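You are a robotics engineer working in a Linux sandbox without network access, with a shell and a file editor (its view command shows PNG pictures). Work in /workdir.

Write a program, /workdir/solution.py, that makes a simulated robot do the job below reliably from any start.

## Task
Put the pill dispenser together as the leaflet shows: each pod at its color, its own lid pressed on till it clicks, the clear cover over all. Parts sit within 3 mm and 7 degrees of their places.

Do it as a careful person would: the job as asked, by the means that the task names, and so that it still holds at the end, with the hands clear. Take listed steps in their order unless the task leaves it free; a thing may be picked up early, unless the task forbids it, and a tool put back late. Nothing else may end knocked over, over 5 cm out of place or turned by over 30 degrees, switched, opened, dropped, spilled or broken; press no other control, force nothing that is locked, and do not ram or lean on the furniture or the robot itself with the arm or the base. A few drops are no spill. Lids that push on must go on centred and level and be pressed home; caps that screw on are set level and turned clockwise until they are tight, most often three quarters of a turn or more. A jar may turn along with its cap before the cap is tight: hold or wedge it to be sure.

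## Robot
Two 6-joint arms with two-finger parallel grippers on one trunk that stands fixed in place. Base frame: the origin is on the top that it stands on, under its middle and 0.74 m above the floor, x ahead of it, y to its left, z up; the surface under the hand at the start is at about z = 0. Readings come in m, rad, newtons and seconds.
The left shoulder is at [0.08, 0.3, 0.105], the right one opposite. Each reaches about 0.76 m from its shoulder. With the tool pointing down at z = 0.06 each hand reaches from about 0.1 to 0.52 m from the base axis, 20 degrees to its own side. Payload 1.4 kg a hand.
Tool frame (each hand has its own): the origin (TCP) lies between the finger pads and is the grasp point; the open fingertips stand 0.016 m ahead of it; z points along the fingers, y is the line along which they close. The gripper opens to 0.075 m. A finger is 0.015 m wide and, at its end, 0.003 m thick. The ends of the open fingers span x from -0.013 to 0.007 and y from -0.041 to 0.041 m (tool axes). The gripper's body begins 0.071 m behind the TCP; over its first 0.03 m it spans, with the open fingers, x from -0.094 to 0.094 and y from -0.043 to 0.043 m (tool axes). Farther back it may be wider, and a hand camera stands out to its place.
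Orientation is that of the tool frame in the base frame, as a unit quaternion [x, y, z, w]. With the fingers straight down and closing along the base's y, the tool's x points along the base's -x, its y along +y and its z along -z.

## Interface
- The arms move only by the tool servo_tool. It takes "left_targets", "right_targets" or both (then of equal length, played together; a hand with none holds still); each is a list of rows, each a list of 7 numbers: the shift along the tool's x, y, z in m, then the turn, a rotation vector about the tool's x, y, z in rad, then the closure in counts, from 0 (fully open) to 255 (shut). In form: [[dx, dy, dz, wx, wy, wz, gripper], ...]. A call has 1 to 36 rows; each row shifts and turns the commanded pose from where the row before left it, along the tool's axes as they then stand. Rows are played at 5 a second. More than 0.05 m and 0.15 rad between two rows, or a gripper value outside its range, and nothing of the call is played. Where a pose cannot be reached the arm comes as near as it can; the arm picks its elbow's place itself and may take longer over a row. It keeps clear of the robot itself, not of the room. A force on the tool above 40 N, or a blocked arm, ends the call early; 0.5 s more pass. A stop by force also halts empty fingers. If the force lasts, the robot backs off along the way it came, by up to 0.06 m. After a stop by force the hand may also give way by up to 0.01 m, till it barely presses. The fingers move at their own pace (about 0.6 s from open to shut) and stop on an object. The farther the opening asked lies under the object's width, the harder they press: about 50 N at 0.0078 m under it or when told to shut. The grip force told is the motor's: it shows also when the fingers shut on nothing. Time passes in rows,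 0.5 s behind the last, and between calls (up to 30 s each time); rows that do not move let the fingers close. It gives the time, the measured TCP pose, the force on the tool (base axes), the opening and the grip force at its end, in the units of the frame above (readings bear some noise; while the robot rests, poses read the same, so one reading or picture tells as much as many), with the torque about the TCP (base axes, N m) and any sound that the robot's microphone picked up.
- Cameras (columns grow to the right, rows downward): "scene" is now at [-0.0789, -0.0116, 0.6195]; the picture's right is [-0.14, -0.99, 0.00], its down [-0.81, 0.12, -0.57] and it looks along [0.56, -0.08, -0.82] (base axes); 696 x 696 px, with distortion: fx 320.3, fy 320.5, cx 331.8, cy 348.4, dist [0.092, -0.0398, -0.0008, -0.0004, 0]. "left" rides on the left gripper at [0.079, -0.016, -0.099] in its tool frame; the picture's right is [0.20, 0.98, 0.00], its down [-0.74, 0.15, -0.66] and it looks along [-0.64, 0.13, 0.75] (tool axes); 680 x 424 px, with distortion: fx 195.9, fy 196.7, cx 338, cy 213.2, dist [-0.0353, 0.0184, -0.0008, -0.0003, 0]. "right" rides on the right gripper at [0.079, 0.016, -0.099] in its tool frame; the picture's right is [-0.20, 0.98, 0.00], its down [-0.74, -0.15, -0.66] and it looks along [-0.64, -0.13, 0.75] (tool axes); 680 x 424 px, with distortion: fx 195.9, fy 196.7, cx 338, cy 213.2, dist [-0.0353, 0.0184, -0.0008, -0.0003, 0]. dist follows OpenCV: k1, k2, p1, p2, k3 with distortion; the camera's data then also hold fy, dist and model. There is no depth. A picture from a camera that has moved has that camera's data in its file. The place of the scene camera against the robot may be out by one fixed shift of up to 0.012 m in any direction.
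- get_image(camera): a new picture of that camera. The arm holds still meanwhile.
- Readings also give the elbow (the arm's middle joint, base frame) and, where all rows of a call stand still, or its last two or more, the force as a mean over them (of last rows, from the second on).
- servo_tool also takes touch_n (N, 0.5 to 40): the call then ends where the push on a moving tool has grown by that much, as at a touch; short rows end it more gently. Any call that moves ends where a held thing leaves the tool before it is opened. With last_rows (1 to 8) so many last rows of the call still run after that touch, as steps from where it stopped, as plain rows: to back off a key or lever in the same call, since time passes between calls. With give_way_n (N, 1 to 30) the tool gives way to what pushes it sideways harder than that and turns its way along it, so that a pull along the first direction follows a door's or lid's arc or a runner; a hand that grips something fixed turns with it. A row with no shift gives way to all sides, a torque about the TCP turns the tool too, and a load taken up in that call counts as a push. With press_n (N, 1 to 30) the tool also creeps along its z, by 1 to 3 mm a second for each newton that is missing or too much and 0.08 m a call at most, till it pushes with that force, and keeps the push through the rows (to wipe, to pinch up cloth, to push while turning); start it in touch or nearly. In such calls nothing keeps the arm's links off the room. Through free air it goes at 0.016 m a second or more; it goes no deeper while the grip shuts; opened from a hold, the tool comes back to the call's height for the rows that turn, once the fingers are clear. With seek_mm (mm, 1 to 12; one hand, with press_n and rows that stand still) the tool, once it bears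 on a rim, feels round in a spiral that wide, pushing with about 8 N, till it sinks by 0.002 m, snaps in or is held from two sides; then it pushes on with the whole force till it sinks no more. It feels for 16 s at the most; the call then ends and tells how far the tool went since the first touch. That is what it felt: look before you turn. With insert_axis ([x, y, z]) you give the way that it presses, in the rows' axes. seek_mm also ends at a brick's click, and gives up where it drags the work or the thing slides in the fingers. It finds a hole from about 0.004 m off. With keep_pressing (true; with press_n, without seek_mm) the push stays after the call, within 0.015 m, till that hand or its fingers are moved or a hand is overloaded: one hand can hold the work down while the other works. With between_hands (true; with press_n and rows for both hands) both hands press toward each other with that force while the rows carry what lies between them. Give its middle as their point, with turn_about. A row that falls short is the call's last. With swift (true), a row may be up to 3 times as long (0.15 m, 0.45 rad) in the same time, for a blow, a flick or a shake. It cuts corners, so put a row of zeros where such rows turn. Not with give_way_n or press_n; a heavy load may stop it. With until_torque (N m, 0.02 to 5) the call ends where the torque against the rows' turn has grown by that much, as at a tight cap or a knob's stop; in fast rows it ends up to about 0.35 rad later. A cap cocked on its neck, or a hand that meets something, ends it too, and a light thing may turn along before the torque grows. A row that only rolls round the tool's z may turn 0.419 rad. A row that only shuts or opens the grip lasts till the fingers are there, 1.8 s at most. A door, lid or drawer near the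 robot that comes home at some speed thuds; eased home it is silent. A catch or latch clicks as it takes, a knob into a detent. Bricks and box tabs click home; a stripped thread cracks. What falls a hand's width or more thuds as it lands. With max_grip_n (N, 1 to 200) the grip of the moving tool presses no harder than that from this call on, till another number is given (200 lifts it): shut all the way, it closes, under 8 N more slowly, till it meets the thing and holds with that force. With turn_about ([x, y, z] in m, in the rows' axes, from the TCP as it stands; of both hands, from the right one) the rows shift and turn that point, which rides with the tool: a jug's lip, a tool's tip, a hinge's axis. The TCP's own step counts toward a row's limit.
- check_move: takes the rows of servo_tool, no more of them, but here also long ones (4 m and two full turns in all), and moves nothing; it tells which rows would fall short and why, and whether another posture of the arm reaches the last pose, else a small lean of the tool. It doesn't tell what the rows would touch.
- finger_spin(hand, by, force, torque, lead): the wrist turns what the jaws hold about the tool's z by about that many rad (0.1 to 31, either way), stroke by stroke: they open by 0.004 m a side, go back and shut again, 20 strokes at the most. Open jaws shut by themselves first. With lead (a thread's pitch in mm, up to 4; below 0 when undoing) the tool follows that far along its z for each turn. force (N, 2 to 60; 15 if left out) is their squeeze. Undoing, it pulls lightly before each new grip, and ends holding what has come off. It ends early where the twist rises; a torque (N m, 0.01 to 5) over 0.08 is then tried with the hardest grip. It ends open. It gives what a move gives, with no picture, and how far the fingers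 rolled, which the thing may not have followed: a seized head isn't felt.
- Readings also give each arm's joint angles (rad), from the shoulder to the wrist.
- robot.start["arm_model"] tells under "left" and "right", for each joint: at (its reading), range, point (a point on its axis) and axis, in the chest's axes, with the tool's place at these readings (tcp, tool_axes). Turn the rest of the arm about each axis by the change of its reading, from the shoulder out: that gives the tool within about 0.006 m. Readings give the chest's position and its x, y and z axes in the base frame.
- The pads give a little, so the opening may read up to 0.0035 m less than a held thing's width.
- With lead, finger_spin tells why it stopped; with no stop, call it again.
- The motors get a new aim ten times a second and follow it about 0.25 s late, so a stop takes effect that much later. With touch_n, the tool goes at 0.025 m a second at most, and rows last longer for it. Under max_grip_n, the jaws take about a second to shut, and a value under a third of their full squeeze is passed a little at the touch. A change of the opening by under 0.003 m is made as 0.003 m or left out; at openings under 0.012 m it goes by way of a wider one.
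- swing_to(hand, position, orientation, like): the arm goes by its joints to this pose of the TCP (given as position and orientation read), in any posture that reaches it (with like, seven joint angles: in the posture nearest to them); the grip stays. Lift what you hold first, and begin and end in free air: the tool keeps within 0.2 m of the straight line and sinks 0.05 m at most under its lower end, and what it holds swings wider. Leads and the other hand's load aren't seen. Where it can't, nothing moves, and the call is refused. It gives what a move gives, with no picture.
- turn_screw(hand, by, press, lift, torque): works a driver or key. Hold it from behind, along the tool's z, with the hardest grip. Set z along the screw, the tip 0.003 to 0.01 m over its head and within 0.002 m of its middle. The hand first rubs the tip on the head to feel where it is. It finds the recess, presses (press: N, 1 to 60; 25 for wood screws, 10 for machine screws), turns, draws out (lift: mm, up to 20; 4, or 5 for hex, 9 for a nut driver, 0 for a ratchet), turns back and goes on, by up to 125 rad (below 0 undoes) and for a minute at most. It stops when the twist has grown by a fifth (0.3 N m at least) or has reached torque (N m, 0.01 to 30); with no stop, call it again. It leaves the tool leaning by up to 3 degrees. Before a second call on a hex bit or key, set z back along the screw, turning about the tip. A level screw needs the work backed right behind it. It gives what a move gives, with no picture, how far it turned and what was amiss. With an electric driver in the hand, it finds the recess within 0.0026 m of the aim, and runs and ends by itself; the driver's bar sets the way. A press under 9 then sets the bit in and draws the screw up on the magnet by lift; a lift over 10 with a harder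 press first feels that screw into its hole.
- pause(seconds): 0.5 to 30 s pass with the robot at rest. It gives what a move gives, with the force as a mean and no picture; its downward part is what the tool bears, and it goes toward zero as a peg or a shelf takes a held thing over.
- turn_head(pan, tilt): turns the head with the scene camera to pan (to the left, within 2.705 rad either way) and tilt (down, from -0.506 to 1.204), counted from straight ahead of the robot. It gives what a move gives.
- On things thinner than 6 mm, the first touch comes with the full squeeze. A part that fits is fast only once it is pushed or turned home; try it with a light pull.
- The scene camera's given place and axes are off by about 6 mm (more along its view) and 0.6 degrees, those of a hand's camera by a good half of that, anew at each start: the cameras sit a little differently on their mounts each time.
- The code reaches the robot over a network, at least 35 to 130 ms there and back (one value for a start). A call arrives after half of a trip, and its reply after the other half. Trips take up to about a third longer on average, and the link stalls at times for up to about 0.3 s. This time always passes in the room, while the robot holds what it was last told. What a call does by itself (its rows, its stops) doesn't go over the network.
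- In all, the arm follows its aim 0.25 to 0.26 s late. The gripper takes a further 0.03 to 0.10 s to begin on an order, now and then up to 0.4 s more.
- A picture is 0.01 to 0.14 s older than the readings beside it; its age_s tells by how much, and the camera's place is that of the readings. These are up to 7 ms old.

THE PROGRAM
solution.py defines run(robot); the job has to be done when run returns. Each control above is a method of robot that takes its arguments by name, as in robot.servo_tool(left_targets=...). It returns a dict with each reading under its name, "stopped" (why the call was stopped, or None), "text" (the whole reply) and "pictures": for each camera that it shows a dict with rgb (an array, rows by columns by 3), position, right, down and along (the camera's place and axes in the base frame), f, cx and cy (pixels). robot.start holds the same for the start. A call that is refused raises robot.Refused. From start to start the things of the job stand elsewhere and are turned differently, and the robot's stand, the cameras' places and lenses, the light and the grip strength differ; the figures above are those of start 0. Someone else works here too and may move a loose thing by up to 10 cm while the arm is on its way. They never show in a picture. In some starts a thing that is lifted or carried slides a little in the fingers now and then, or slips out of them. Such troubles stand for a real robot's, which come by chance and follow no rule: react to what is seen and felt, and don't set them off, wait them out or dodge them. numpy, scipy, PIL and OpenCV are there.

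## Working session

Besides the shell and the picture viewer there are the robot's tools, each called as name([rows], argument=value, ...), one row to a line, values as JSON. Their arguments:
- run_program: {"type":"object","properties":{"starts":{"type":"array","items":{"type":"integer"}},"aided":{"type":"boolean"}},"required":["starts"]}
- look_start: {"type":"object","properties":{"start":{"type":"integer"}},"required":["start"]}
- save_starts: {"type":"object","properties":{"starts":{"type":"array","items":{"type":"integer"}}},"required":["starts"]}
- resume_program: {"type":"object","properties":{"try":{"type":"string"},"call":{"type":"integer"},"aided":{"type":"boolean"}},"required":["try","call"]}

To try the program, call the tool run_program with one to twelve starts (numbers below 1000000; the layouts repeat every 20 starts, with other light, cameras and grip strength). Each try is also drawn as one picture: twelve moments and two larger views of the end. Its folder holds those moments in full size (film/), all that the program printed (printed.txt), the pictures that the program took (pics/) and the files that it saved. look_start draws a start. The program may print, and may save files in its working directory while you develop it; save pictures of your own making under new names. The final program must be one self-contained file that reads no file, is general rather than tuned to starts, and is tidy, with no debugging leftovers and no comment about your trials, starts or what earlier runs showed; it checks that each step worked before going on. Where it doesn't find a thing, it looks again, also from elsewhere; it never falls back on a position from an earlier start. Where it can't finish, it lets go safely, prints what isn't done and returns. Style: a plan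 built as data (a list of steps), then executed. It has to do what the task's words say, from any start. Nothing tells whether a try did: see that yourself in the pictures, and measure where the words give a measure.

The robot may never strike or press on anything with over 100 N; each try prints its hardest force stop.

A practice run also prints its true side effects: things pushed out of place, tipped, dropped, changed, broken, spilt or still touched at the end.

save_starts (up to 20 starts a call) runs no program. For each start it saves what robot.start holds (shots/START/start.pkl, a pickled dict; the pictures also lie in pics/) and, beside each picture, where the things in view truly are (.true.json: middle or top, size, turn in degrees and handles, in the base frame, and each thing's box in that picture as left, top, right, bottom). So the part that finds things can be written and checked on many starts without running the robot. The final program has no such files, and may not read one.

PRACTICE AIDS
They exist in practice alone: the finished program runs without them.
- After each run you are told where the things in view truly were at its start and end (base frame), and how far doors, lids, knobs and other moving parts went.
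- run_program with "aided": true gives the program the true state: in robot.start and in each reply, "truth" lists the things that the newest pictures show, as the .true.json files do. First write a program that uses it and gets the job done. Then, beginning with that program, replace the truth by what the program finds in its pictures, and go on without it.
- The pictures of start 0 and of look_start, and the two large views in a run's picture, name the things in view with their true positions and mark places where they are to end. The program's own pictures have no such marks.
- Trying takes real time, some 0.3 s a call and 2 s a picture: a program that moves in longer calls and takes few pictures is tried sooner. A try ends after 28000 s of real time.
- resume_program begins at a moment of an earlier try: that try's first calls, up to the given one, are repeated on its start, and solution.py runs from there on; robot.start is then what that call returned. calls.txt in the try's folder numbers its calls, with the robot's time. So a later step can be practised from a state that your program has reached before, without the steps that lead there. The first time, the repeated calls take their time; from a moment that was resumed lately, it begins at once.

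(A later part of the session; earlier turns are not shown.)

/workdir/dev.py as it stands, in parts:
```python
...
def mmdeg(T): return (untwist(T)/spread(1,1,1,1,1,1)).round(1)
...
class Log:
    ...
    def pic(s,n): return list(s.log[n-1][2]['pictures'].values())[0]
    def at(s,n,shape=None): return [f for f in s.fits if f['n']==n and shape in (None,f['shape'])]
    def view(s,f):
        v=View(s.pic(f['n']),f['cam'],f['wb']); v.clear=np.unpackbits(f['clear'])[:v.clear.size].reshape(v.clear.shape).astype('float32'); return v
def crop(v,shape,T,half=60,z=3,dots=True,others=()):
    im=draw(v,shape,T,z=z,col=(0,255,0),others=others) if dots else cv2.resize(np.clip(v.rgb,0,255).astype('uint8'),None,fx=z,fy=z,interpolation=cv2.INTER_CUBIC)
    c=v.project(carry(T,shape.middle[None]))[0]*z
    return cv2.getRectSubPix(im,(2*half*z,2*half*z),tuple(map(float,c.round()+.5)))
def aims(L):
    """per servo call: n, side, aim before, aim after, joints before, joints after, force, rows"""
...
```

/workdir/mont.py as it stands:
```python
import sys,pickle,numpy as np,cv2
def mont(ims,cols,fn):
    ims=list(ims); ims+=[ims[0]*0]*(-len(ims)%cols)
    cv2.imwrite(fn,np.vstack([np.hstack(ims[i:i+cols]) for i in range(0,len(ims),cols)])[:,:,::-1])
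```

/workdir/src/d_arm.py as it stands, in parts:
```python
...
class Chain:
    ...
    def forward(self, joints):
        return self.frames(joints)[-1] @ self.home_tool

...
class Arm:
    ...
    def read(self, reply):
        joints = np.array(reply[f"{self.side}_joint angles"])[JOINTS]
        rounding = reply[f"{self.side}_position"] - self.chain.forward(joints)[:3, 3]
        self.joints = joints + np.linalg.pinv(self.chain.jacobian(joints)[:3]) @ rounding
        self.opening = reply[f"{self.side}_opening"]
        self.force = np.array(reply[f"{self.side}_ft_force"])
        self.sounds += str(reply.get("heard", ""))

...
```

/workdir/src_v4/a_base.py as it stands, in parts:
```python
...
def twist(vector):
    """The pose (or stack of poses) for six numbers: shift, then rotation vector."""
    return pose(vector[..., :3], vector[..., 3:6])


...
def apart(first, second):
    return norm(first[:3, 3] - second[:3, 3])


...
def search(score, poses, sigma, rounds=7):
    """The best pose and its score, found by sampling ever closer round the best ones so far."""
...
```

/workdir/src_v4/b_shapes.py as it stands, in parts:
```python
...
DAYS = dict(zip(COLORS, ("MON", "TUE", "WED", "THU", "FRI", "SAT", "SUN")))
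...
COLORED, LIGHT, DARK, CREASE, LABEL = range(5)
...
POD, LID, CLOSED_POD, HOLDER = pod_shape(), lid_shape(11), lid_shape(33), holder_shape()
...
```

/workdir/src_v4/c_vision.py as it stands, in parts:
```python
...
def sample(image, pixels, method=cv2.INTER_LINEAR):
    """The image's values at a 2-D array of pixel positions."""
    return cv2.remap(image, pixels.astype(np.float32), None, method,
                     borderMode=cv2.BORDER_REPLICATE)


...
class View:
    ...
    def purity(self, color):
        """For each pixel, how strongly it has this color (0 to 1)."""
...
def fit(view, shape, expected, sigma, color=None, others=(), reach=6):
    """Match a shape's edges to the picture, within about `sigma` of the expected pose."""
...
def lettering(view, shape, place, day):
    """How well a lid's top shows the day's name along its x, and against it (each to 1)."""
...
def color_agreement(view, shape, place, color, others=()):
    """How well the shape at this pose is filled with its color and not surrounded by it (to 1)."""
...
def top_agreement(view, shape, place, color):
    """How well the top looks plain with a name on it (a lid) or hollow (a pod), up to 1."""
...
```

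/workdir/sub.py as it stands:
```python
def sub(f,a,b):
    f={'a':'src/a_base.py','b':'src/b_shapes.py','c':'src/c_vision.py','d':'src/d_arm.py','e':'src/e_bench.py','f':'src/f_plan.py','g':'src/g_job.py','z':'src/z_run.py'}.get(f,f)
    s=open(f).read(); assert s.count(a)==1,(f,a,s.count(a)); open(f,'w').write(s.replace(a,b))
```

```bash
cd /workdir && f=runs/021_start49/notes.txt; a=$(grep -n -m1 "plan orange lid" $f | cut -d: -f1); b=$(grep -n -m1 "plan green lid" $f | cut -d: -f1); sed -n "$a,${b}p" $f | grep -v "^#[0-9]* \(holder\|miss\|press\)" | cut -c1-150 | head -44; echo; grep -B22 -A8 "blue lid is not on" $f | grep -v "^#[0-9]* \(holder\)" | cut -c1-130; echo; grep -B8 -A4 "out of reach$" runs/021_start50/notes.txt | cut -c1-170 | uniq -f1 | tail -9
```

```text
#243 plan orange lid right 0.08 0.042 0.055 0.206 direct
#245 sight orange lid 0.824 <418.9 -141.3 1.5 0.0 0.0 51.7> 
#247 plan orange lid right 0.08 0.042 0.055 0.244 direct
#249 sight orange lid 0.749 <418.2 -140.6 2.6 0.0 0.0 52.2> 
#251 sight orange lid 0.845 <418.6 -140.0 0.3 0.0 0.0 52.1> 
#252 at grasp <4.6 2.7 -6.6 -0.7 1.0 -0.0> [2.3 -1.3 17.9]
#252 TROUBLE orange lid a finger came down on something
#260 hunt orange lid [418.6 -140.0 0.3] 0.715 <418.5 -141.0 0.5 2.9 -2.8 52.7> T[417, -146, 10] -130.0 0
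#262 plan orange lid right 0 0.03 0.049 0 <193.8 -26.8 -1.5 -0.0 -0.0 -97.3>
#264 WIDE right []
#264 sight orange lid 0.775 <419.0 -141.0 0.3 0.9 -3.3 52.1> ASKEW
#266 WIDE right []
#266 sight orange lid 0.78 <418.9 -141.1 -0.1 0.3 -2.5 52.0> ASKEW
#267 at grasp <0.6 -0.7 -1.0 0.0 0.4 -0.6> [0.0 -0.4 1.3]
#268 gripped 29.3 <-0.0 -0.6 -0.2 -0.4 0.0 -0.0>
#274 set down 4 6.3
#281 seated? orange pod 1 <1.4 1.1 -3.7 -0.2 -0.6 -0.6> T[294, 81, 30] -86.0 0
#283 plan orange lid left 0 0.042 0.061 0 direct
#285 sight orange lid 0.767 <191.3 -26.9 3.1 0.0 0.0 81.9> 
#288 seated? orange pod 0.978 <0.5 0.9 -3.3 -0.3 0.7 -0.1> T[294, 81, 30] -86.0 0
#290 plan orange lid left 0 0.03 0.049 0.0918 <287.9 224.5 -1.5 0.0 0.0 81.9>
#292 sight orange lid 0.489 <190.8 -28.7 1.8 0.0 0.0 81.8> 
#294 sight orange lid 0.665 <191.2 -28.3 0.0 0.0 0.0 81.9> 
#295 at grasp <-0.1 1.4 -0.5 -0.1 0.2 0.6> [-0.6 0.1 1.6]
#296 gripped 29.3 <0.0 -0.7 -0.2 -0.0 -0.0 0.0>
#301 set down -4 11.6
#307 seated? orange pod 0.953 <1.6 1.6 -4.5 0.1 -0.6 -0.1> T[294, 81, 30] -86.0 0
#309 plan orange lid left 0 0.042 0.061 0 direct
#311 sight orange lid 0.918 <286.1 225.5 3.9 0.0 0.0 83.4> 
#313 sight orange lid 0.906 <286.2 225.9 4.4 0.0 0.0 83.5> 
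#314 at grasp <-0.4 -0.0 0.0 0.1 -0.3 0.8> [0.4 0.7 2.7]
#315 gripped 41.2 <-0.1 0.0 0.2 0.0 0.4 0.0>
#316 held 1 <-0.0 -0.4 -2.6 -0.0 0.0 0.0> T[292, 219, 10] 82.0 0
#325 REPLY servo_tool None snap []
#329 seated? orange lid 0.841 <1.1 -1.3 1.5 -0.1 -4.4 1.6> T[294, 81, 44] -85.0 0
#337 hunt yellow lid [352.2 -171.4 -0.1] 0.372 <353.2 -164.4 -1.0 6.4 -19.1 89.7> T[349, -170, 10] -91.0 0
#339 plan yellow lid right 0 0.03 0.049 0 <193.8 -26.8 -1.5 -0.0 0.0 -179.5>
#341 sight yellow lid 0.14 <356.1 -167.4 -2.8 6.3 -19.3 95.0> ASKEW
#341 TROUBLE yellow lid it is no longer where it was
#349 hunt yellow lid [353.2 -164.4 -1.0] 0.41 <351.9 -167.4 -0.9 -16.1 8.4 87.8> T[349, -170, 10] -91.0 0
#351 plan yellow lid right 0 0.042 0.061 0 <140.5 -92.7 -1.5 -0.0 0.0 28.5>
#353 sight yellow lid 0.221 <352.0 -169.8 -0.5 -12.3 10.2 89.6> ASKEW
#355 WIDE right []
#355 sight yellow lid 0.578 <352.6 -166.0 0.6 -2.3 0.7 89.3> ASKEW

#636 sight blue lid 0.633 <358.8 -229.9 2.1 0.0 0.0 99.6> 
#638 sight blue lid 0.651 <358.8 -229.4 2.4 0.0 0.0 99.2> 
#639 at grasp <0.5 -0.5 -0.8 0.1 0.4 0.3> [0.8 -0.5 1.8]
#640 gripped 41.2 <-0.6 -0.0 -0.5 -0.0 0.4 0.0>
#641 held 0.957 <-0.5 -0.2 -1.2 0.1 -0.0 0.5> T[355, -235, 10] -82.0 0
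#644 miss <0.0 -1.4 20.3 -0.3 -0.0 0.5> T[304, -58, 63] -85.0 1
#646 miss <1.9 1.7 12.1 -0.3 -0.0 -0.3> T[307, -60, 55] -86.0 1
#648 miss <0.5 1.5 12.8 -0.2 -0.0 -0.3> T[307, -59, 56] -86.0 1
#650 miss <-1.7 -0.7 12.5 -0.2 -0.1 -0.2> T[305, -57, 56] -86.0 1
#652 miss <-0.2 0.1 12.4 -0.2 -0.1 -0.5> T[305, -58, 55] -86.0 1
#653 press 2 [1.7 0.2 0.9] [1.7 3.7 11.6] 
#654 REPLY servo_tool None snap []
#654 press 8 [1.8 0.1 -1.1] [0.9 3.1 19.2] snap
#658 seated? blue lid 0.481 <-1.9 -1.5 4.5 -3.9 1.2 0.1> T[305, -59, 44] -86.0 0
#661 seated? blue lid 0.544 <-2.4 -0.4 0.5 -0.6 -3.4 -2.7> T[305, -59, 44] -86.0 0
#661 TROUBLE blue lid the blue lid is not on its seat
#669 hunt blue lid [305.8 -53.5 12.9] 0.622 <305.5 -49.8 18.6 6.8 -8.9 97.7> T[305, -59, 44] -86.0 0
#672 seated? blue lid 0.56 <-2.2 0.3 -0.1 0.2 -4.7 -2.7> T[305, -59, 44] -86.0 0
#674 plan purple lid right 0 0.042 0.061 0 direct
#676 sight purple lid 0.584 <304.8 -323.0 1.8 0.0 0.0 106.3> 
#678 sight purple lid 0.541 <305.0 -321.6 1.7 0.0 0.0 106.8> 

#339 CHECK left hand would fall short: row 12, 13, 14, 15, 16, 17, 18 (row 12: the arm would meet the robot's body; short by 0.017 m and 0.07
#340 CHECK left hand would fall short: row 13, 14, 15, 16, 17, 18, 19, 20, 21 (row 13: the arm would meet the robot's body; short by 0.005 m 
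#341 CHECK left hand would fall short: row 16, 17, 18, 19, 20, 21 (row 16: the arm would meet the robot's body; short by 0.014 m and 0.0 rad;
#342 CHECK right hand would fall short: row 18, 19, 20, 21, 22, 23, 24, 25, 26, 27, 28 (row 18: the arm would meet the other arm; short by 0.
#342 TROUBLE blue pod it lies out of reach
#349 hunt blue pod [143.4 309.1 -1.9] 0.85 <143.0 307.8 -1.2 2.0 4.1 97.4> T[149, 305, 20] -85.0 0
#351 CHECK left hand would fall short: row 14, 15, 16, 17, 18, 19, 20, 21, 22 (row 14: the arm would meet the robot's body; short by 0.007 m 
#353 plan blue pod left -0.6 0.03 0.049 0.995 <240.7 346.6 -1.4 0.0 0.0 97.4>
#355 sight blue pod 0.966 <137.4 307.5 -0.0 1.4 1.0 96.0> ASKEW
```

```bash
cd /workdir && grep -c CHECK runs/0[12][05701]*/notes.txt | grep -v ":0" | sed 's/runs.//;s/.notes.txt//' | tr '\n' ' '; echo; grep CHECK runs/021_start50/notes.txt | grep left | sed 's/.*short by \([0-9.]*\).*/\1/' | sort | uniq -c | head -12 | tr '\n' ';'; grep "errors\|plan blue pod" runs/021_start50/notes.txt runs/015_start10/notes.txt | cut -c1-190; grep -A12 "#353 plan" runs/021_start50/notes.txt | cut -c1-130; cat > c3.py <<'E'
exec(open('dev.py').read())
L=Log('021_start49'); ims=[]
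for n in (335,337,341):
    fs=L.at(n)
    if not fs: print(n,L.log[n-1][0]); continue
    f=[f for f in fs if f['shape']=='LID'][-1]; v=L.view(f); ims.append(crop(v,LID,f['pose'],half=45))
    print(n,f['wb'])
for n in (658,661,672):
    f=L.at(n,'CLOSED_POD')[-1]; v=L.view(f); ims.append(crop(v,CLOSED_POD,f['pose'],half=45,others=[(globals()[a],b) for a,b in f['others']]))
mont(ims,3,'v/c3.png')
E
python3 c3.py
```

```text
010_start1:3 010_start7:396 011_start20:1 011_start25:9 015_start10:52 015_start11:13 015_start14:6 015_start7:56 015_start8:1 015_start9:2 017_start15:122 017_start19:4 017_start28:4 020_start41:12 021_start46:9 021_start47:84 021_start48:4 021_start49:4 021_start50:169 021_start51:13 
     56 ;      1 #270 CHECK left hand would fall short: row 11, 12, 13, 14, 15, 16, 17, 18, 19, 20, 21, 22 (row 11: the arm would meet the robot's body; short;      1 #287 CHECK left hand would fall short: row 11, 12, 13, 14, 15, 16, 17, 18, 19, 20, 21, 22 (row 11: the arm would meet the robot's body; short;     11 0.;      1 0.00;      2 0.003;      7 0.004;      3 0.005;      8 0.006;      3 0.007;      4 0.008;      9 0.009;runs/021_start50/notes.txt:#13 errors [2.5 -0.4 14.1 -16.2 28.1 -26.7 14.1 7.9 1.6 -0.1 0.3 -0.4] <276.4 44.6 -2.1 0.0 0.0 -82.0>
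runs/021_start50/notes.txt:#22 errors [-14.9 4.0 16.8 10.9 -3.3 -43.2 0.0 12.1 2.6 0.6 -0.4 -0.2] <270.9 47.7 -1.4 0.0 0.0 -81.4>
runs/021_start50/notes.txt:#353 plan blue pod left -0.6 0.03 0.049 0.995 <240.7 346.6 -1.4 0.0 0.0 97.4>
runs/021_start50/notes.txt:#371 plan blue pod left 0 0.042 0.061 0 direct
runs/015_start10/notes.txt:#13 errors [-0.2 -9.4 -0.9 5.7 29.2 -28.6 18.6 1.6 2.3 0.3 0.2 0.5] <277.1 42.6 5.2 0.0 0.0 -82.2>
runs/015_start10/notes.txt:#22 errors [-11.2 3.0 -0.6 24.7 1.0 -47.6 -1.4 3.2 2.5 0.5 -0.4 0.4] <271.8 46.1 3.5 0.0 0.0 -81.6>
runs/015_start10/notes.txt:#242 plan blue pod left -0.6 0.03 0.049 1.53 <247.2 315.4 3.5 0.0 -0.0 96.5>
runs/015_start10/notes.txt:#258 plan blue pod left 0 0.042 0.061 0 direct
#353 plan blue pod left -0.6 0.03 0.049 0.995 <240.7 346.6 -1.4 0.0 0.0 97.4>
#355 sight blue pod 0.966 <137.4 307.5 -0.0 1.4 1.0 96.0> ASKEW
#357 sight blue pod 0.853 <138.2 307.8 1.1 1.8 1.5 96.0> ASKEW
#358 at grasp <0.6 -0.3 -1.2 -0.2 0.5 -0.5> [0.4 0.5 1.2]
#359 gripped 29 <-0.0 -0.2 -1.0 -0.4 0.0 -0.0>
#366 set down -4 6.7
#371 plan blue pod left 0 0.042 0.061 0 direct
#373 sight blue pod 0.917 <244.4 343.4 1.0 0.0 0.0 97.1> 
#375 sight blue pod 0.869 <244.1 343.9 2.0 0.0 0.0 97.7> 
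#376 at grasp <0.1 0.1 -1.4 0.1 0.2 0.3> [-0.5 0.1 1.1]
#377 gripped 40.9 <0.4 -0.0 -1.0 -0.0 0.2 0.0>
#378 held 0.833 <0.2 0.2 0.1 -0.0 0.0 0.2> T[252, 340, 20] -83.0 0
#381 holder left 0.864 133 <-0.8 0.6 -0.2 -0.0 -0.0 0.2>
335 check_move
337 [0.98 1.   1.06]
341 [0.98 1.   1.06]
```

View /workdir/v/c3.png

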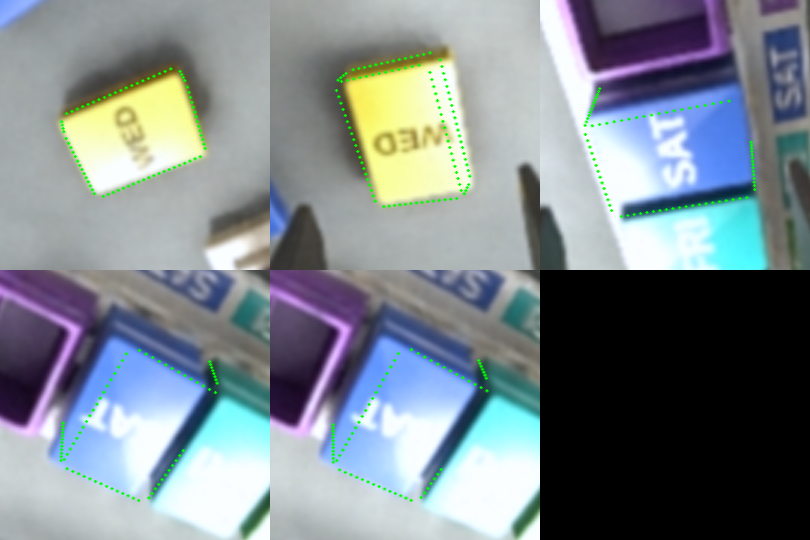

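```bash
cd /workdir && sed -n '/^class View/,/^@dataclass/p;/^def visible_edges/,/^def fit/p;/^def color_agreement/,/^def sight_lines/p' src/c_vision.py; grep -n -A4 "^HUES" src/b_shapes.py
```

```text
class View:
    """A picture, the best estimate of its camera's pose, and which pixels show the room."""

    def __init__(self, picture, camera, white_balance=1.0):
        self.camera = camera
        self.focal = np.array([picture["f"], picture.get("fy", picture["f"])])
        self.centre = np.array([picture["cx"], picture["cy"]])
        self.distortion = np.array(picture.get("dist", np.zeros(5)), float)
        self.rgb = cv2.GaussianBlur(np.asarray(picture["rgb"], np.float32), (0, 0), 0.6)
        self.clipped = self.rgb[..., 0] > 248
        self.rgb *= np.float32(white_balance)
        self.purities = {}
        self.gray = self.rgb.mean(2)
        self.hue, self.saturation, self.value = cv2.split(
            cv2.cvtColor(self.rgb, cv2.COLOR_RGB2HSV))
        self.saturation *= self.value / (self.value + 8)
        self.clear = np.zeros_like(self.gray)
        self.clear[3:-3, 3:-3] = 1

    def project(self, points):
        local = carry(inv(self.camera), points)
        depth = np.maximum(local[..., 2], 1e-3)
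        x, y = local[..., 0] / depth, local[..., 1] / depth
        k1, k2, p1, p2, k3 = self.distortion
        r2 = np.minimum(x * x + y * y, 1.3 * ((self.centre / self.focal) ** 2).sum())
        gain = 1 + r2 * (k1 + r2 * (k2 + r2 * k3)) + np.clip(2 * (p1 * y + p2 * x), -0.1, 0.1)
        return np.stack([x * gain + p2 * r2, y * gain + p1 * r2], -1) * self.focal + self.centre

    def on_level(self, pixel, height):
        """The point at this height that the pixel shows, or None."""
        flat = cv2.undistortPoints(((pixel - self.centre) / self.focal).reshape(1, 1, 2),
                                   np.eye(3), self.distortion).ravel()
        ray, eye = self.camera[:3, :3] @ np.r_[flat, 1], self.camera[:3, 3]
        return eye + ray * (height - eye[2]) / ray[2] if ray[2] < -0.1 else None

    def mask_gripper(self, fingers, tool):
        """Mark the fingers, and the gripper's body behind them, as not showing the room."""
        hand = np.zeros(self.gray.shape, np.uint8)
        lines = self.project(carry(tool, fingers.outlines))
        roots = lines[:, (0, -1)].reshape(-1, 2)
        body = np.concatenate([roots + step for step in ((0, 0), (-40, 20), (40, 20), (0, 400))])
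        for points in (*lines, body):
            cv2.fillConvexPoly(hand, cv2.convexHull(np.round(points).astype(np.int32)), 1)
        self.clear[cv2.dilate(hand, np.ones((5, 5), np.uint8)) > 0] = 0

    def outline(self, shape, place):
        """The convex outline of a shape in the picture."""
        return hull_of(np.clip(self.project(carry(place, shape.corners)), -5e3, 5e3))

    def without(self, things):
        """Which pixels show the room, but none of these things."""
        clear = self.clear.copy()
        for shape, place in things:
            if carry(inv(self.camera) @ place, shape.corners)[:, 2].min() > 0:
                cv2.fillConvexPoly(clear, np.round(self.outline(shape, place)).astype(np.int32), 0)
        return clear

    def purity(self, color):
        """For each pixel, how strongly it has this color (0 to 1)."""
        if color not in self.purities:
            warm = HUES[color] < 60
            off = wrap(self.hue - HUES[color], 360)
            # Overexposure clips the red channel first, which pushes warm hues toward yellow.
            off -= np.clip(off, 0, warm * (4 if color == "red" else 16) * self.clipped)
            self.purities[color] = self.saturation * np.exp(-(off / (13 if warm else 30)) ** 4)
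        return self.purities[color]


@dataclass
def visible_edges(view, shape, place, others):
    """The shape's edge points in view: points, pixels, outward normals in the picture, kinds."""
    eye = view.camera[:3, 3]
    point, along, outward, kind = shape.edges_from(carry(inv(place), eye))
    world = carry(place, point)
    pixel = view.project(world)
    normal = unit(view.project(carry(place, point + along * 1e-4)) - pixel)[:, ::-1] * (-1, 1)
    outside = view.project(carry(place, point + outward * 1e-4)) - pixel
    normal *= np.sign((outside * normal).sum(1))[:, None]
    keep = sample(view.clear, pixel[None])[0] > 0.99 if len(point) else np.zeros(0, bool)
    for other, other_place in others:
        back = inv(other_place)
        keep &= ~other.hides(carry(back, eye), carry(back, world), 0.7 * MM)
    return point[keep], pixel[keep], normal[keep], kind[keep]


def edge_strength(view, pixel, normal, kind, reach, purity):
    """How much the picture looks like each edge at offsets of up to `reach` along its normal."""
    offsets = np.arange(-reach - 2, reach + 2.1, 0.5)
    line = pixel[:, None] + normal[:, None] * offsets[:, None]
    rgb = sample(view.rgb, line, cv2.INTER_CUBIC)
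    fall = rgb[:, 3:-5] - rgb[:, 5:-3]
    strength = fall.mean(2)
    strength[kind == DARK] *= -1
    strength[kind == LABEL] = -fall.min(2)[kind == LABEL]
    if purity is not None:
        pure = sample(purity, line)
        gate = np.clip((pure[:, :-8] - pure[:, 8:] - 0.05) / 0.1, 0, 1)
        chroma = norm(fall - fall.mean(2, keepdims=True), axis=2)
        strength[kind == COLORED] = (1.5 * chroma * gate)[kind == COLORED]
        strength *= pure[:, :-8] > 0.12
    return offsets[4:-4], np.maximum(strength, 0)


def fit(view, shape, expected, sigma, color=None, others=(), reach=6):
def color_agreement(view, shape, place, color, others=()):
    """How well the shape at this pose is filled with its color and not surrounded by it (to 1)."""
    mask = np.zeros(view.gray.shape, np.uint8)
    cv2.fillConvexPoly(mask, np.round(view.outline(shape, place)).astype(np.int32), 1)
    clear = (view.without(others) > 0).astype(np.uint8)
    ring = cv2.dilate(mask, np.ones((11, 11))) - cv2.dilate(mask, np.ones((5, 5)))
    purity = view.purity(color)
    inside, around = purity[(mask & clear) > 0], purity[(ring & clear) > 0]
    if len(inside) < 30 or not len(around):
        return 0.0
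    least = max(0.16, 0.55 * np.median(inside))
    return (inside > least).mean() - (around > least).mean()


def top_agreement(view, shape, place, color):
    """How well the top looks plain with a name on it (a lid) or hollow (a pod), up to 1."""
    eye = carry(inv(place), view.camera[:3, 3])
    if unit(eye)[2] < 0.3:
        return 0.35
    if shape is not POD and norm(eye) < 0.25:
        return np.clip((lettering(view, shape, place, DAYS[color]).max() - 0.45) / 0.2, 0, 1)
    spots = np.array(list(product(np.linspace(-12, 12, 9), (-18, -15, -12, -9, 9, 12, 15, 18),
                                  [shape.height / MM]))) * MM
    light = np.log(sample(view.value, view.project(carry(place, spots))[None])[0] + 1)
    shading = spots @ np.linalg.lstsq(spots, light, rcond=None)[0]
    plain = np.clip((0.33 - np.ptp(np.percentile(light - shading, (15, 85)))) / 0.18, 0, 1)
    return 1 - plain if shape is POD else plain


def rating(view, shape, match, color, others):
    """How sure it is that the match shows this very part (to 1)."""
    return (match.share * color_agreement(view, shape, match.pose, color, others)
            * (0.4 + 0.6 * top_agreement(view, shape, match.pose, color)))


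def find_upright(view, shape, color, ground, wanted, sigma, others=()):
    """Rated matches of an upright pod or lid to the picture, at places that pass `wanted`."""
    found = []
    for patch in color_patches(view, color, others):
        guesses = [g for g in poses_for_patch(view, patch, shape, ground) if wanted(g[:3, 3])]
        for guess in guesses[:4:3]:
            match = fit(view, shape, guess, sigma, color, reach=4)
            found.append((rating(view, shape, match, color, others), match))
    return found


def sight_lines(view, shape, color, ground, others):
4:HUES = {"red": 0, "orange": 23, "yellow": 48, "green": 105, "teal": 178, "blue": 226,
5-        "purple": 285}
6-COLORS = list(HUES)
7-DAYS = dict(zip(COLORS, ("MON", "TUE", "WED", "THU", "FRI", "SAT", "SUN")))
8-
```

```bash
cd /workdir && python3 - <<'E'
import re,glob,numpy as np
np.set_printoptions(suppress=True,linewidth=200,precision=2)
R={'pod':[],'lid':[]}
for f in sorted(glob.glob('runs/0[12]*/notes.txt')):
    if f<'runs/012': continue
    for l in open(f):
        m=re.match(r'#(\d+) seated\? (\w+) (pod|lid) (\S+) <(.*)> T\[(.*)\] (\S+) (\S+)',l)
        if not m: continue
        off=np.array(m[5].split(),float); tilt=float(m[8])
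        if tilt>3: print('BAD',f[5:16],l.strip()[:110])
        else: R[m[3]].append((float(m[4]),off[2],np.hypot(*off[3:5]),np.hypot(*off[:2]),abs(off[5])))
for k,v in R.items(): print(k,len(v)); print(np.percentile(v,(0,1,5,50,95,99,100),0).T)
E
```

```text
BAD 013_start4/ #784 seated? blue pod 0.968 <-1.2 0.2 0.1 2.0 1.3 0.3> T[194, -201, 32] 118.0 4
BAD 013_start4/ #871 seated? purple pod 0.26 <2.8 -5.0 3.6 -2.7 2.8 2.8> T[218, -254, 12] -112.0 90
BAD 013_start4/ #873 seated? purple pod 0.0238 <-0.3 -0.5 -0.3 0.9 -0.3 -0.8> T[218, -254, 12] -112.0 90
BAD 013_start4/ #1062 seated? orange pod 0.954 <-1.9 0.5 -1.6 1.1 1.1 0.1> T[111, -49, 20] -62.0 4
BAD 013_start4/ #1176 seated? yellow pod 0.815 <-0.4 0.4 -1.5 -0.0 -1.3 -0.2> T[126, -81, 23] -64.0 4
BAD 013_start4/ #1245 seated? green pod 1 <0.2 0.7 -1.5 -0.1 0.2 0.3> T[142, -113, 25] -64.0 4
BAD 013_start4/ #1404 seated? blue pod 0 <0.0 0.0 0.0 0.0 0.0 -0.0> T[190, -204, 31] 117.0 4
BAD 020_start42 #219 seated? purple pod 0.753 <2.9 1.2 1.4 -1.1 -1.4 1.5> T[348, -173, 26] -77.0 21
BAD 020_start42 #459 seated? purple pod 0.869 <3.9 2.8 -3.3 -2.4 -16.8 0.6> T[347, -170, 26] -77.0 18
BAD 020_start42 #470 seated? purple pod 0.925 <4.1 4.2 -4.3 -1.2 -17.0 0.9> T[347, -170, 26] -77.0 18
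pod 336
[[ 0.    0.22  0.87  0.98  1.    1.    1.  ]
 [-6.7  -5.87 -4.08 -0.2   1.3   1.6   2.2 ]
 [ 0.    0.1   0.22  0.99  2.32  4.16  5.38]
 [ 0.    0.1   0.14  0.85  2.14  2.62  4.66]
 [ 0.    0.    0.    0.4   1.12  1.5   2.2 ]]
lid 244
[[ 0.    0.55  0.78  1.    1.    1.    1.  ]
 [-2.7  -1.31 -0.28  0.9   1.9   3.    5.  ]
 [ 0.    0.26  0.93  2.36  5.09  7.79 20.69]
 [ 0.    0.1   0.22  0.7   2.1   3.11  3.51]
 [ 0.    0.    0.    0.4   1.2   2.7   3.  ]]
```

```bash
cd /workdir && python3 - <<'E'
from sub import sub
sub('c','''        self.clipped = self.rgb[..., 0] > 248
''','''        self.clipped = self.rgb[..., 0] > 248
        self.glare = np.float32((self.rgb.max(2) > 248) & (self.rgb.min(2) > 190))
''')
sub('c','''        pure = sample(purity, line)
        gate = np.clip((pure[:, :-8] - pure[:, 8:] - 0.05) / 0.1, 0, 1)
        chroma = norm(fall - fall.mean(2, keepdims=True), axis=2)
        strength[kind == COLORED] = (1.5 * chroma * gate)[kind == COLORED]
        strength *= pure[:, :-8] > 0.12
''','''        pure, glare = sample(purity, line), sample(view.glare, line)[:, :-8] > 0.5
        gate = np.clip((pure[:, :-8] - pure[:, 8:] - 0.05) / 0.1, 0, 1)
        chroma = 1.5 * gate * norm(fall - fall.mean(2, keepdims=True), axis=2)
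        strength[kind == COLORED] = np.maximum(chroma, glare * strength)[kind == COLORED]
        strength *= (pure[:, :-8] > 0.12) | glare
''')
sub('c','''    inside, around = purity[(mask & clear) > 0], purity[(ring & clear) > 0]
''','''    inside, around = purity[(mask & clear) > view.glare], purity[(ring & clear) > 0]
''')
E
cat > c4.py <<'E'
exec(open('dev.py').read())
import collections
for run in sys.argv[1:]:
    L=Log(run); R=collections.defaultdict(list); seen=set()
    for f in L.fits[::-1]:
        if f['shape']=='HOLDER' or f['share']<.3 or (f['n'],f['color'],f['shape']) in seen or L.pic(f['n'])['rgb'].shape[0]>600: continue
        seen.add((f['n'],f['color'],f['shape']))
        v=L.view(f); S=globals()[f['shape']]
        m=fit(v,S,f['expected'],f['sigma'],f['color'],[(globals()[a],b) for a,b in f['others']],f['reach'])
        d=mmdeg(inv(f['pose'])@m.pose); R[f['shape']].append(m.share-f['share'])
        if norm(d[:3])>1 or abs(m.share-f['share'])>.15: print(run[-2:],f['n'],f['color'],f['shape'],'%.2f>%.2f'%(f['share'],m.share),d)
    print(run,{k:(len(x),round(np.mean(x),3)) for k,x in R.items()})
E
python3 c4.py 021_start49 021_start43 021_start51 | sed 's/np.float64//g' | cut -c1-140 | head -50
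```

```text
49 724 purple CLOSED_POD 0.78>0.88 [-2.5 -0.7  6.7 -2.3  7.8  1.1]
49 704 purple LID 0.69>0.86 [-0.5  1.  -0.4  5.9  2.2  1.4]
49 672 blue CLOSED_POD 0.56>0.90 [-0.3  0.7 -0.6  0.6  9.6  3. ]
49 661 blue CLOSED_POD 0.54>0.93 [-0.4  1.5 -1.2  1.7  8.8  3.4]
49 658 blue CLOSED_POD 0.48>0.84 [-1.6  0.2  4.4  0.4 10.   1.3]
49 636 blue LID 0.77>0.77 [-0.4  0.9 -0.3  6.1  1.9  1.5]
49 632 blue LID 0.79>0.79 [-0.3  1.2 -0.7  7.6  2.   2.3]
49 628 teal CLOSED_POD 0.75>0.85 [ 6.   0.8  5.8  0.7 -5.4 -1.1]
49 543 green CLOSED_POD 0.78>0.85 [ 6.5 -0.1  6.5 -2.9 -6.1  1. ]
49 513 yellow CLOSED_POD 0.77>0.92 [-4.8  0.8  4.4  0.6  4.5 -0.4]
49 442 yellow LID 0.64>0.70 [0.7 0.2 0.8 0.3 0.9 0.4]
49 434 yellow LID 0.65>0.83 [ 0.5 -0.3 -0.1 -0.5 -1.5 -1.2]
49 429 yellow LID 0.61>0.83 [ 0.1 -1.5 -1.3 -8.6  1.5 -3.6]
49 420 yellow LID 0.75>0.99 [-0.1 -0.7 -1.3 -3.3  2.1 -1.3]
49 355 yellow LID 0.77>0.93 [-0.  -0.   0.  -0.1  0.2 -0.1]
49 353 yellow LID 0.42>0.63 [ 3.9 -0.7  1.6 -1.3 -9.4 -1. ]
49 349 yellow LID 0.68>0.91 [ 0.3  0.2  1.  -1.1  2.3  0.7]
49 341 yellow LID 0.48>0.59 [ 2.5  0.   1.3 -0.8  1.5 -3.6]
49 337 yellow LID 0.67>1.00 [-0.  -0.   0.3 -2.   2.8 -0. ]
49 329 orange CLOSED_POD 0.84>0.87 [-5.5  0.2  6.1 -2.1  4.5 -1.3]
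49 292 orange LID 0.74>0.96 [0.1 0.2 0.2 0.3 1.  0.1]
49 288 orange POD 0.98>0.98 [ 1.   0.4 -0.5  0.4 -1.5 -0.1]
49 249 orange LID 0.97>0.98 [ 0.5 -1.2 -1.3 -6.5  0.4 -3.1]
49 245 orange LID 0.99>0.96 [ 0.8 -1.1 -1.5 -5.4 -0.2 -2.4]
49 225 red LID 0.96>0.95 [ 2.6 -1.  -2.7  0.1 -0.9 -0.2]
49 223 red LID 0.94>0.97 [ 2.4 -1.9 -3.  -4.9 -0.9 -3.9]
49 219 red LID 0.98>0.95 [ 2.2 -1.5 -2.7 -3.2 -0.9 -2.7]
49 98 yellow POD 0.96>0.94 [-0.6 -0.3  1.6 -0.6 -0.3 -0.4]
021_start49 {'CLOSED_POD': (11, (0.13)), 'LID_OUTLINE': (9, (-0.01)), 'LID': (58, (0.046)), 'POD': (43, (-0.008))}
021_start43 {'CLOSED_POD': (7, (0.001)), 'LID_OUTLINE': (8, (-0.008)), 'LID': (31, (-0.004)), 'POD': (35, (-0.008))}
51 185 blue POD 0.96>0.97 [ 1.2 -0.2  1.4 -0.1 -0.8 -0. ]
021_start51 {'CLOSED_POD': (7, (0.0)), 'LID_OUTLINE': (8, (-0.0)), 'LID': (26, (-0.0)), 'POD': (32, (-0.001))}
```

```bash
cd /workdir && python3 - <<'E'
from sub import sub
sub('c','''        pure, glare = sample(purity, line), sample(view.glare, line)[:, :-8] > 0.5
        gate = np.clip((pure[:, :-8] - pure[:, 8:] - 0.05) / 0.1, 0, 1)
        chroma = 1.5 * gate * norm(fall - fall.mean(2, keepdims=True), axis=2)
        strength[kind == COLORED] = np.maximum(chroma, glare * strength)[kind == COLORED]
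        strength *= (pure[:, :-8] > 0.12) | glare
''','''        pure = sample(purity, line)
        gate = np.clip((pure[:, :-8] - pure[:, 8:] - 0.05) / 0.1, 0, 1)
        chroma = norm(fall - fall.mean(2, keepdims=True), axis=2)
        strength[kind == COLORED] = (1.5 * chroma * gate)[kind == COLORED]
        strength *= pure[:, :-8] > 0.12
''')
E
cat > c5.py <<'E'
exec(open('dev.py').read())
L=Log('021_start49'); best={}
for f in L.fits:
    if f['shape']=='LID' and f['share']>best.get((f['n'],f['color']),{'share':.3})['share']: best[f['n'],f['color']]=f
for f in best.values():
    v=L.view(f); a=color_agreement(v,LID,f['pose'],f['color']); v.glare*=0; b=color_agreement(v,LID,f['pose'],f['color'])
    if f['color']=='yellow' or a-b>.1: print(f['n'],f['color'],'share %.2f col %.2f>%.2f top %.2f'%(f['share'],b,a,top_agreement(v,LID,f['pose'],f['color'])),lettering(v,LID,f['pose'],DAYS[f['color']]))
E
python3 c5.py; f=runs/021_start49/notes.txt; sed -n '/^#356/,/^#480/p' $f | grep  "^#[0-9]* \(plan\|sight\|hunt\|TROUB\)" | cut -c1-100
```

```text
24 yellow share 0.87 col 0.77>0.77 top 0.00 [0.12 0.14]
334 yellow share 0.82 col 0.47>0.73 top 0.35 [0.38 0.29]
337 yellow share 0.71 col 0.79>0.86 top 0.35 [0.45 0.4 ]
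341 yellow share 0.48 col 0.72>0.84 top 0.00 [0.3  0.38]
346 yellow share 0.91 col 0.52>0.77 top 0.35 [0.36 0.3 ]
349 yellow share 0.68 col 0.63>0.80 top 1.00 [0.37 0.8 ]
353 yellow share 0.42 col 0.61>0.78 top 0.77 [0.27 0.6 ]
355 yellow share 0.77 col 0.75>0.82 top 1.00 [0.36 0.84]
357 yellow share 0.85 col 0.76>0.83 top 1.00 [0.39 0.83]
378 yellow share 0.63 col 0.77>0.89 top 1.00 [0.43 0.86]
391 yellow share 0.80 col 0.84>0.95 top 0.35 [0.36 0.35]
394 yellow share 0.67 col 0.64>0.93 top 1.00 [0.36 0.66]
398 yellow share 0.54 col 0.75>0.89 top 0.95 [0.3  0.64]
400 yellow share 0.74 col 0.72>0.89 top 1.00 [0.33 0.77]
420 yellow share 0.75 col 0.70>0.81 top 1.00 [0.35 0.84]
429 yellow share 0.61 col 0.48>0.57 top 1.00 [0.36 0.83]
434 yellow share 0.88 col 0.78>0.85 top 0.35 [0.46 0.32]
437 yellow share 0.91 col 0.89>0.92 top 1.00 [0.8  0.44]
442 yellow share 0.64 col 0.70>0.80 top 1.00 [0.35 0.76]
444 yellow share 0.80 col 0.79>0.83 top 1.00 [0.34 0.79]
463 yellow share 1.00 col 0.91>0.91 top 1.00 [0.38 0.86]
470 yellow share 1.00 col 0.90>0.90 top 1.00 [0.37 0.87]
472 yellow share 1.00 col 0.93>0.93 top 1.00 [0.38 0.85]
488 yellow share 1.00 col 0.91>0.91 top 1.00 [0.49 0.84]
490 yellow share 1.00 col 0.90>0.90 top 1.00 [0.47 0.86]
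554 teal share 0.87 col 0.71>0.89 top 1.00 [0.65 0.33]
593 teal share 0.68 col 0.66>0.85 top 1.00 [0.36 0.66]
```

```bash
cd /workdir && cat > c6.py <<'E'
exec(open('dev.py').read())
import re
L=Log('021_start50'); A={}
for a in aims(L): A[a['n']]=a
cur={}
for n,(nm,k,o) in enumerate(L.log,1):
    if n in A: cur[A[n]['s']]=A[n]['arm'].chain.forward(A[n]['a1'])
    if nm=='check_move' and 195<n<354 and 'left_targets' in k:
        T=cur['left']; P=[]
        for r in k['left_targets']: T=T@twist(np.array(r[:6],float)); P.append(T)
        T=P[-5]; m=re.search(r'row (\d+): (.*?); short by (\S+)',o['text'])
        if apart(P[-1],T)<1e-4 or not m: print(n,(T[:3,3]*1e3).round().astype(int),T[:3,2].round(1),T[:3,0].round(1),'lee' if apart(P[-1],T)>1e-4 else '',(int(m[1])-len(P)+4,m[3]) if m else 'OK')
E
python3 c6.py | sed 's/  */ /g' | awk 'NR<=26 || /OK/' | head -40; grep -B3 -m1 "^#2[0-9][0-9] CHECK" runs/021_start50/notes.txt | cut -c1-100
```

```text
217 [164 308 27] [-0.5 -0.1 -0.8] [-0.8 -0.1 0.5] lee OK
240 [165 308 26] [-0.6 -0.1 -0.8] [-0.8 -0.1 0.6] lee OK
263 [148 305 29] [ 0. -0. -1.] [-0.1 1. -0. ] (-6, '0.018')
264 [150 311 29] [ 0. 0. -1.] [ 0.2 -1. -0. ] (-6, '0.019')
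265 [148 307 30] [ 0. -0.1 -1. ] [-0.1 1. -0.1] (-6, '0.019')
266 [151 309 30] [ 0. 0.1 -1. ] [ 0.2 -1. -0.1] (-6, '0.018')
267 [148 310 31] [ 0. -0.2 -1. ] [-0.1 1. -0.2] (-6, '0.02')
268 [147 302 30] [ 0. 0.1 -1. ] [-0.2 1. 0.1] (-6, '0.013')
269 [152 307 31] [ 0. 0.2 -1. ] [ 0.2 -1. -0.2] (-6, '0.015')
270 [147 312 31] [ 0.1 -0.2 -1. ] [-0.1 1. -0.2] (-7, '0.005')
271 [149 313 29] [ 0. -0.1 -1. ] [ 0.1 -1. 0.1] (-6, '0.02')
272 [152 305 31] [ 0. 0.2 -1. ] [ 0.2 -1. -0.2] (-6, '0.016')
273 [156 307 26] [-0.6 -0.1 -0.8] [-0.8 -0.1 0.6] OK
274 [219 242 30] [ 0.5 0.4 -0.8] [0.6 0.5 0.6] (-3, '0.014')
275 [155 307 27] [-0.5 -0.1 -0.8] [-0.8 -0.1 0.5] OK
276 [220 243 32] [ 0.5 0.3 -0.8] [0.6 0.5 0.6] (-2, '0.012')
277 [148 305 29] [ 0. -0. -1.] [-0.1 1. -0. ] (-6, '0.018')
278 [150 311 29] [ 0. 0. -1.] [ 0.2 -1. -0. ] (-6, '0.019')
279 [148 307 30] [ 0. -0.1 -1. ] [-0.1 1. -0.1] (-6, '0.019')
280 [151 309 30] [ 0. 0.1 -1. ] [ 0.2 -1. -0.1] (-6, '0.018')
281 [154 307 28] [-0.4 -0. -0.9] [-0.9 -0.1 0.4] (-1, '0.005')
282 [149 313 29] [ 0. -0.1 -1. ] [ 0.1 -1. 0.1] (-6, '0.02')
283 [147 302 30] [ 0. 0.1 -1. ] [-0.2 1. 0.1] (-6, '0.013')
284 [152 307 31] [ 0. 0.2 -1. ] [ 0.2 -1. -0.2] (-6, '0.015')
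285 [148 310 31] [ 0. -0.2 -1. ] [-0.1 1. -0.2] (-6, '0.02')
286 [152 305 31] [ 0. 0.2 -1. ] [ 0.2 -1. -0.2] (-6, '0.016')
298 [164 308 27] [-0.5 -0.1 -0.8] [-0.8 -0.1 0.5] OK
320 [165 308 26] [-0.6 -0.1 -0.8] [-0.8 -0.1 0.6] OK
344 [254 316 104] [ 0. 0. -1.] [-0.6 0.8 -0. ] lee OK
347 [257 319 104] [ 0. 0. -1.] [-0.4 -0.9 -0. ] lee OK
350 [157 307 27] [-0.6 -0.1 -0.8] [-0.8 -0.1 0.6] lee OK
352 [156 307 27] [-0.5 -0.1 -0.8] [-0.8 -0.1 0.5] lee OK
353 [253 345 28] [-0.5 -0.1 -0.8] [-0.8 -0.1 0.5] lee OK
#197 CHECK left hand would fall short: row 18, 19, 20, 21, 22, 23, 24, 25, 26, 27, 28 (row 18: the a
#198 CHECK left hand would fall short: row 18, 19, 20, 21, 22, 23, 24, 27 (row 18: the arm would mee
#199 CHECK left hand would fall short: row 18, 19, 20, 21, 22, 23, 24, 25, 26, 27, 28 (row 18: the a
#200 CHECK left hand would fall short: row 17, 18, 19, 20, 21, 22 (row 17: the arm would meet the ro
```

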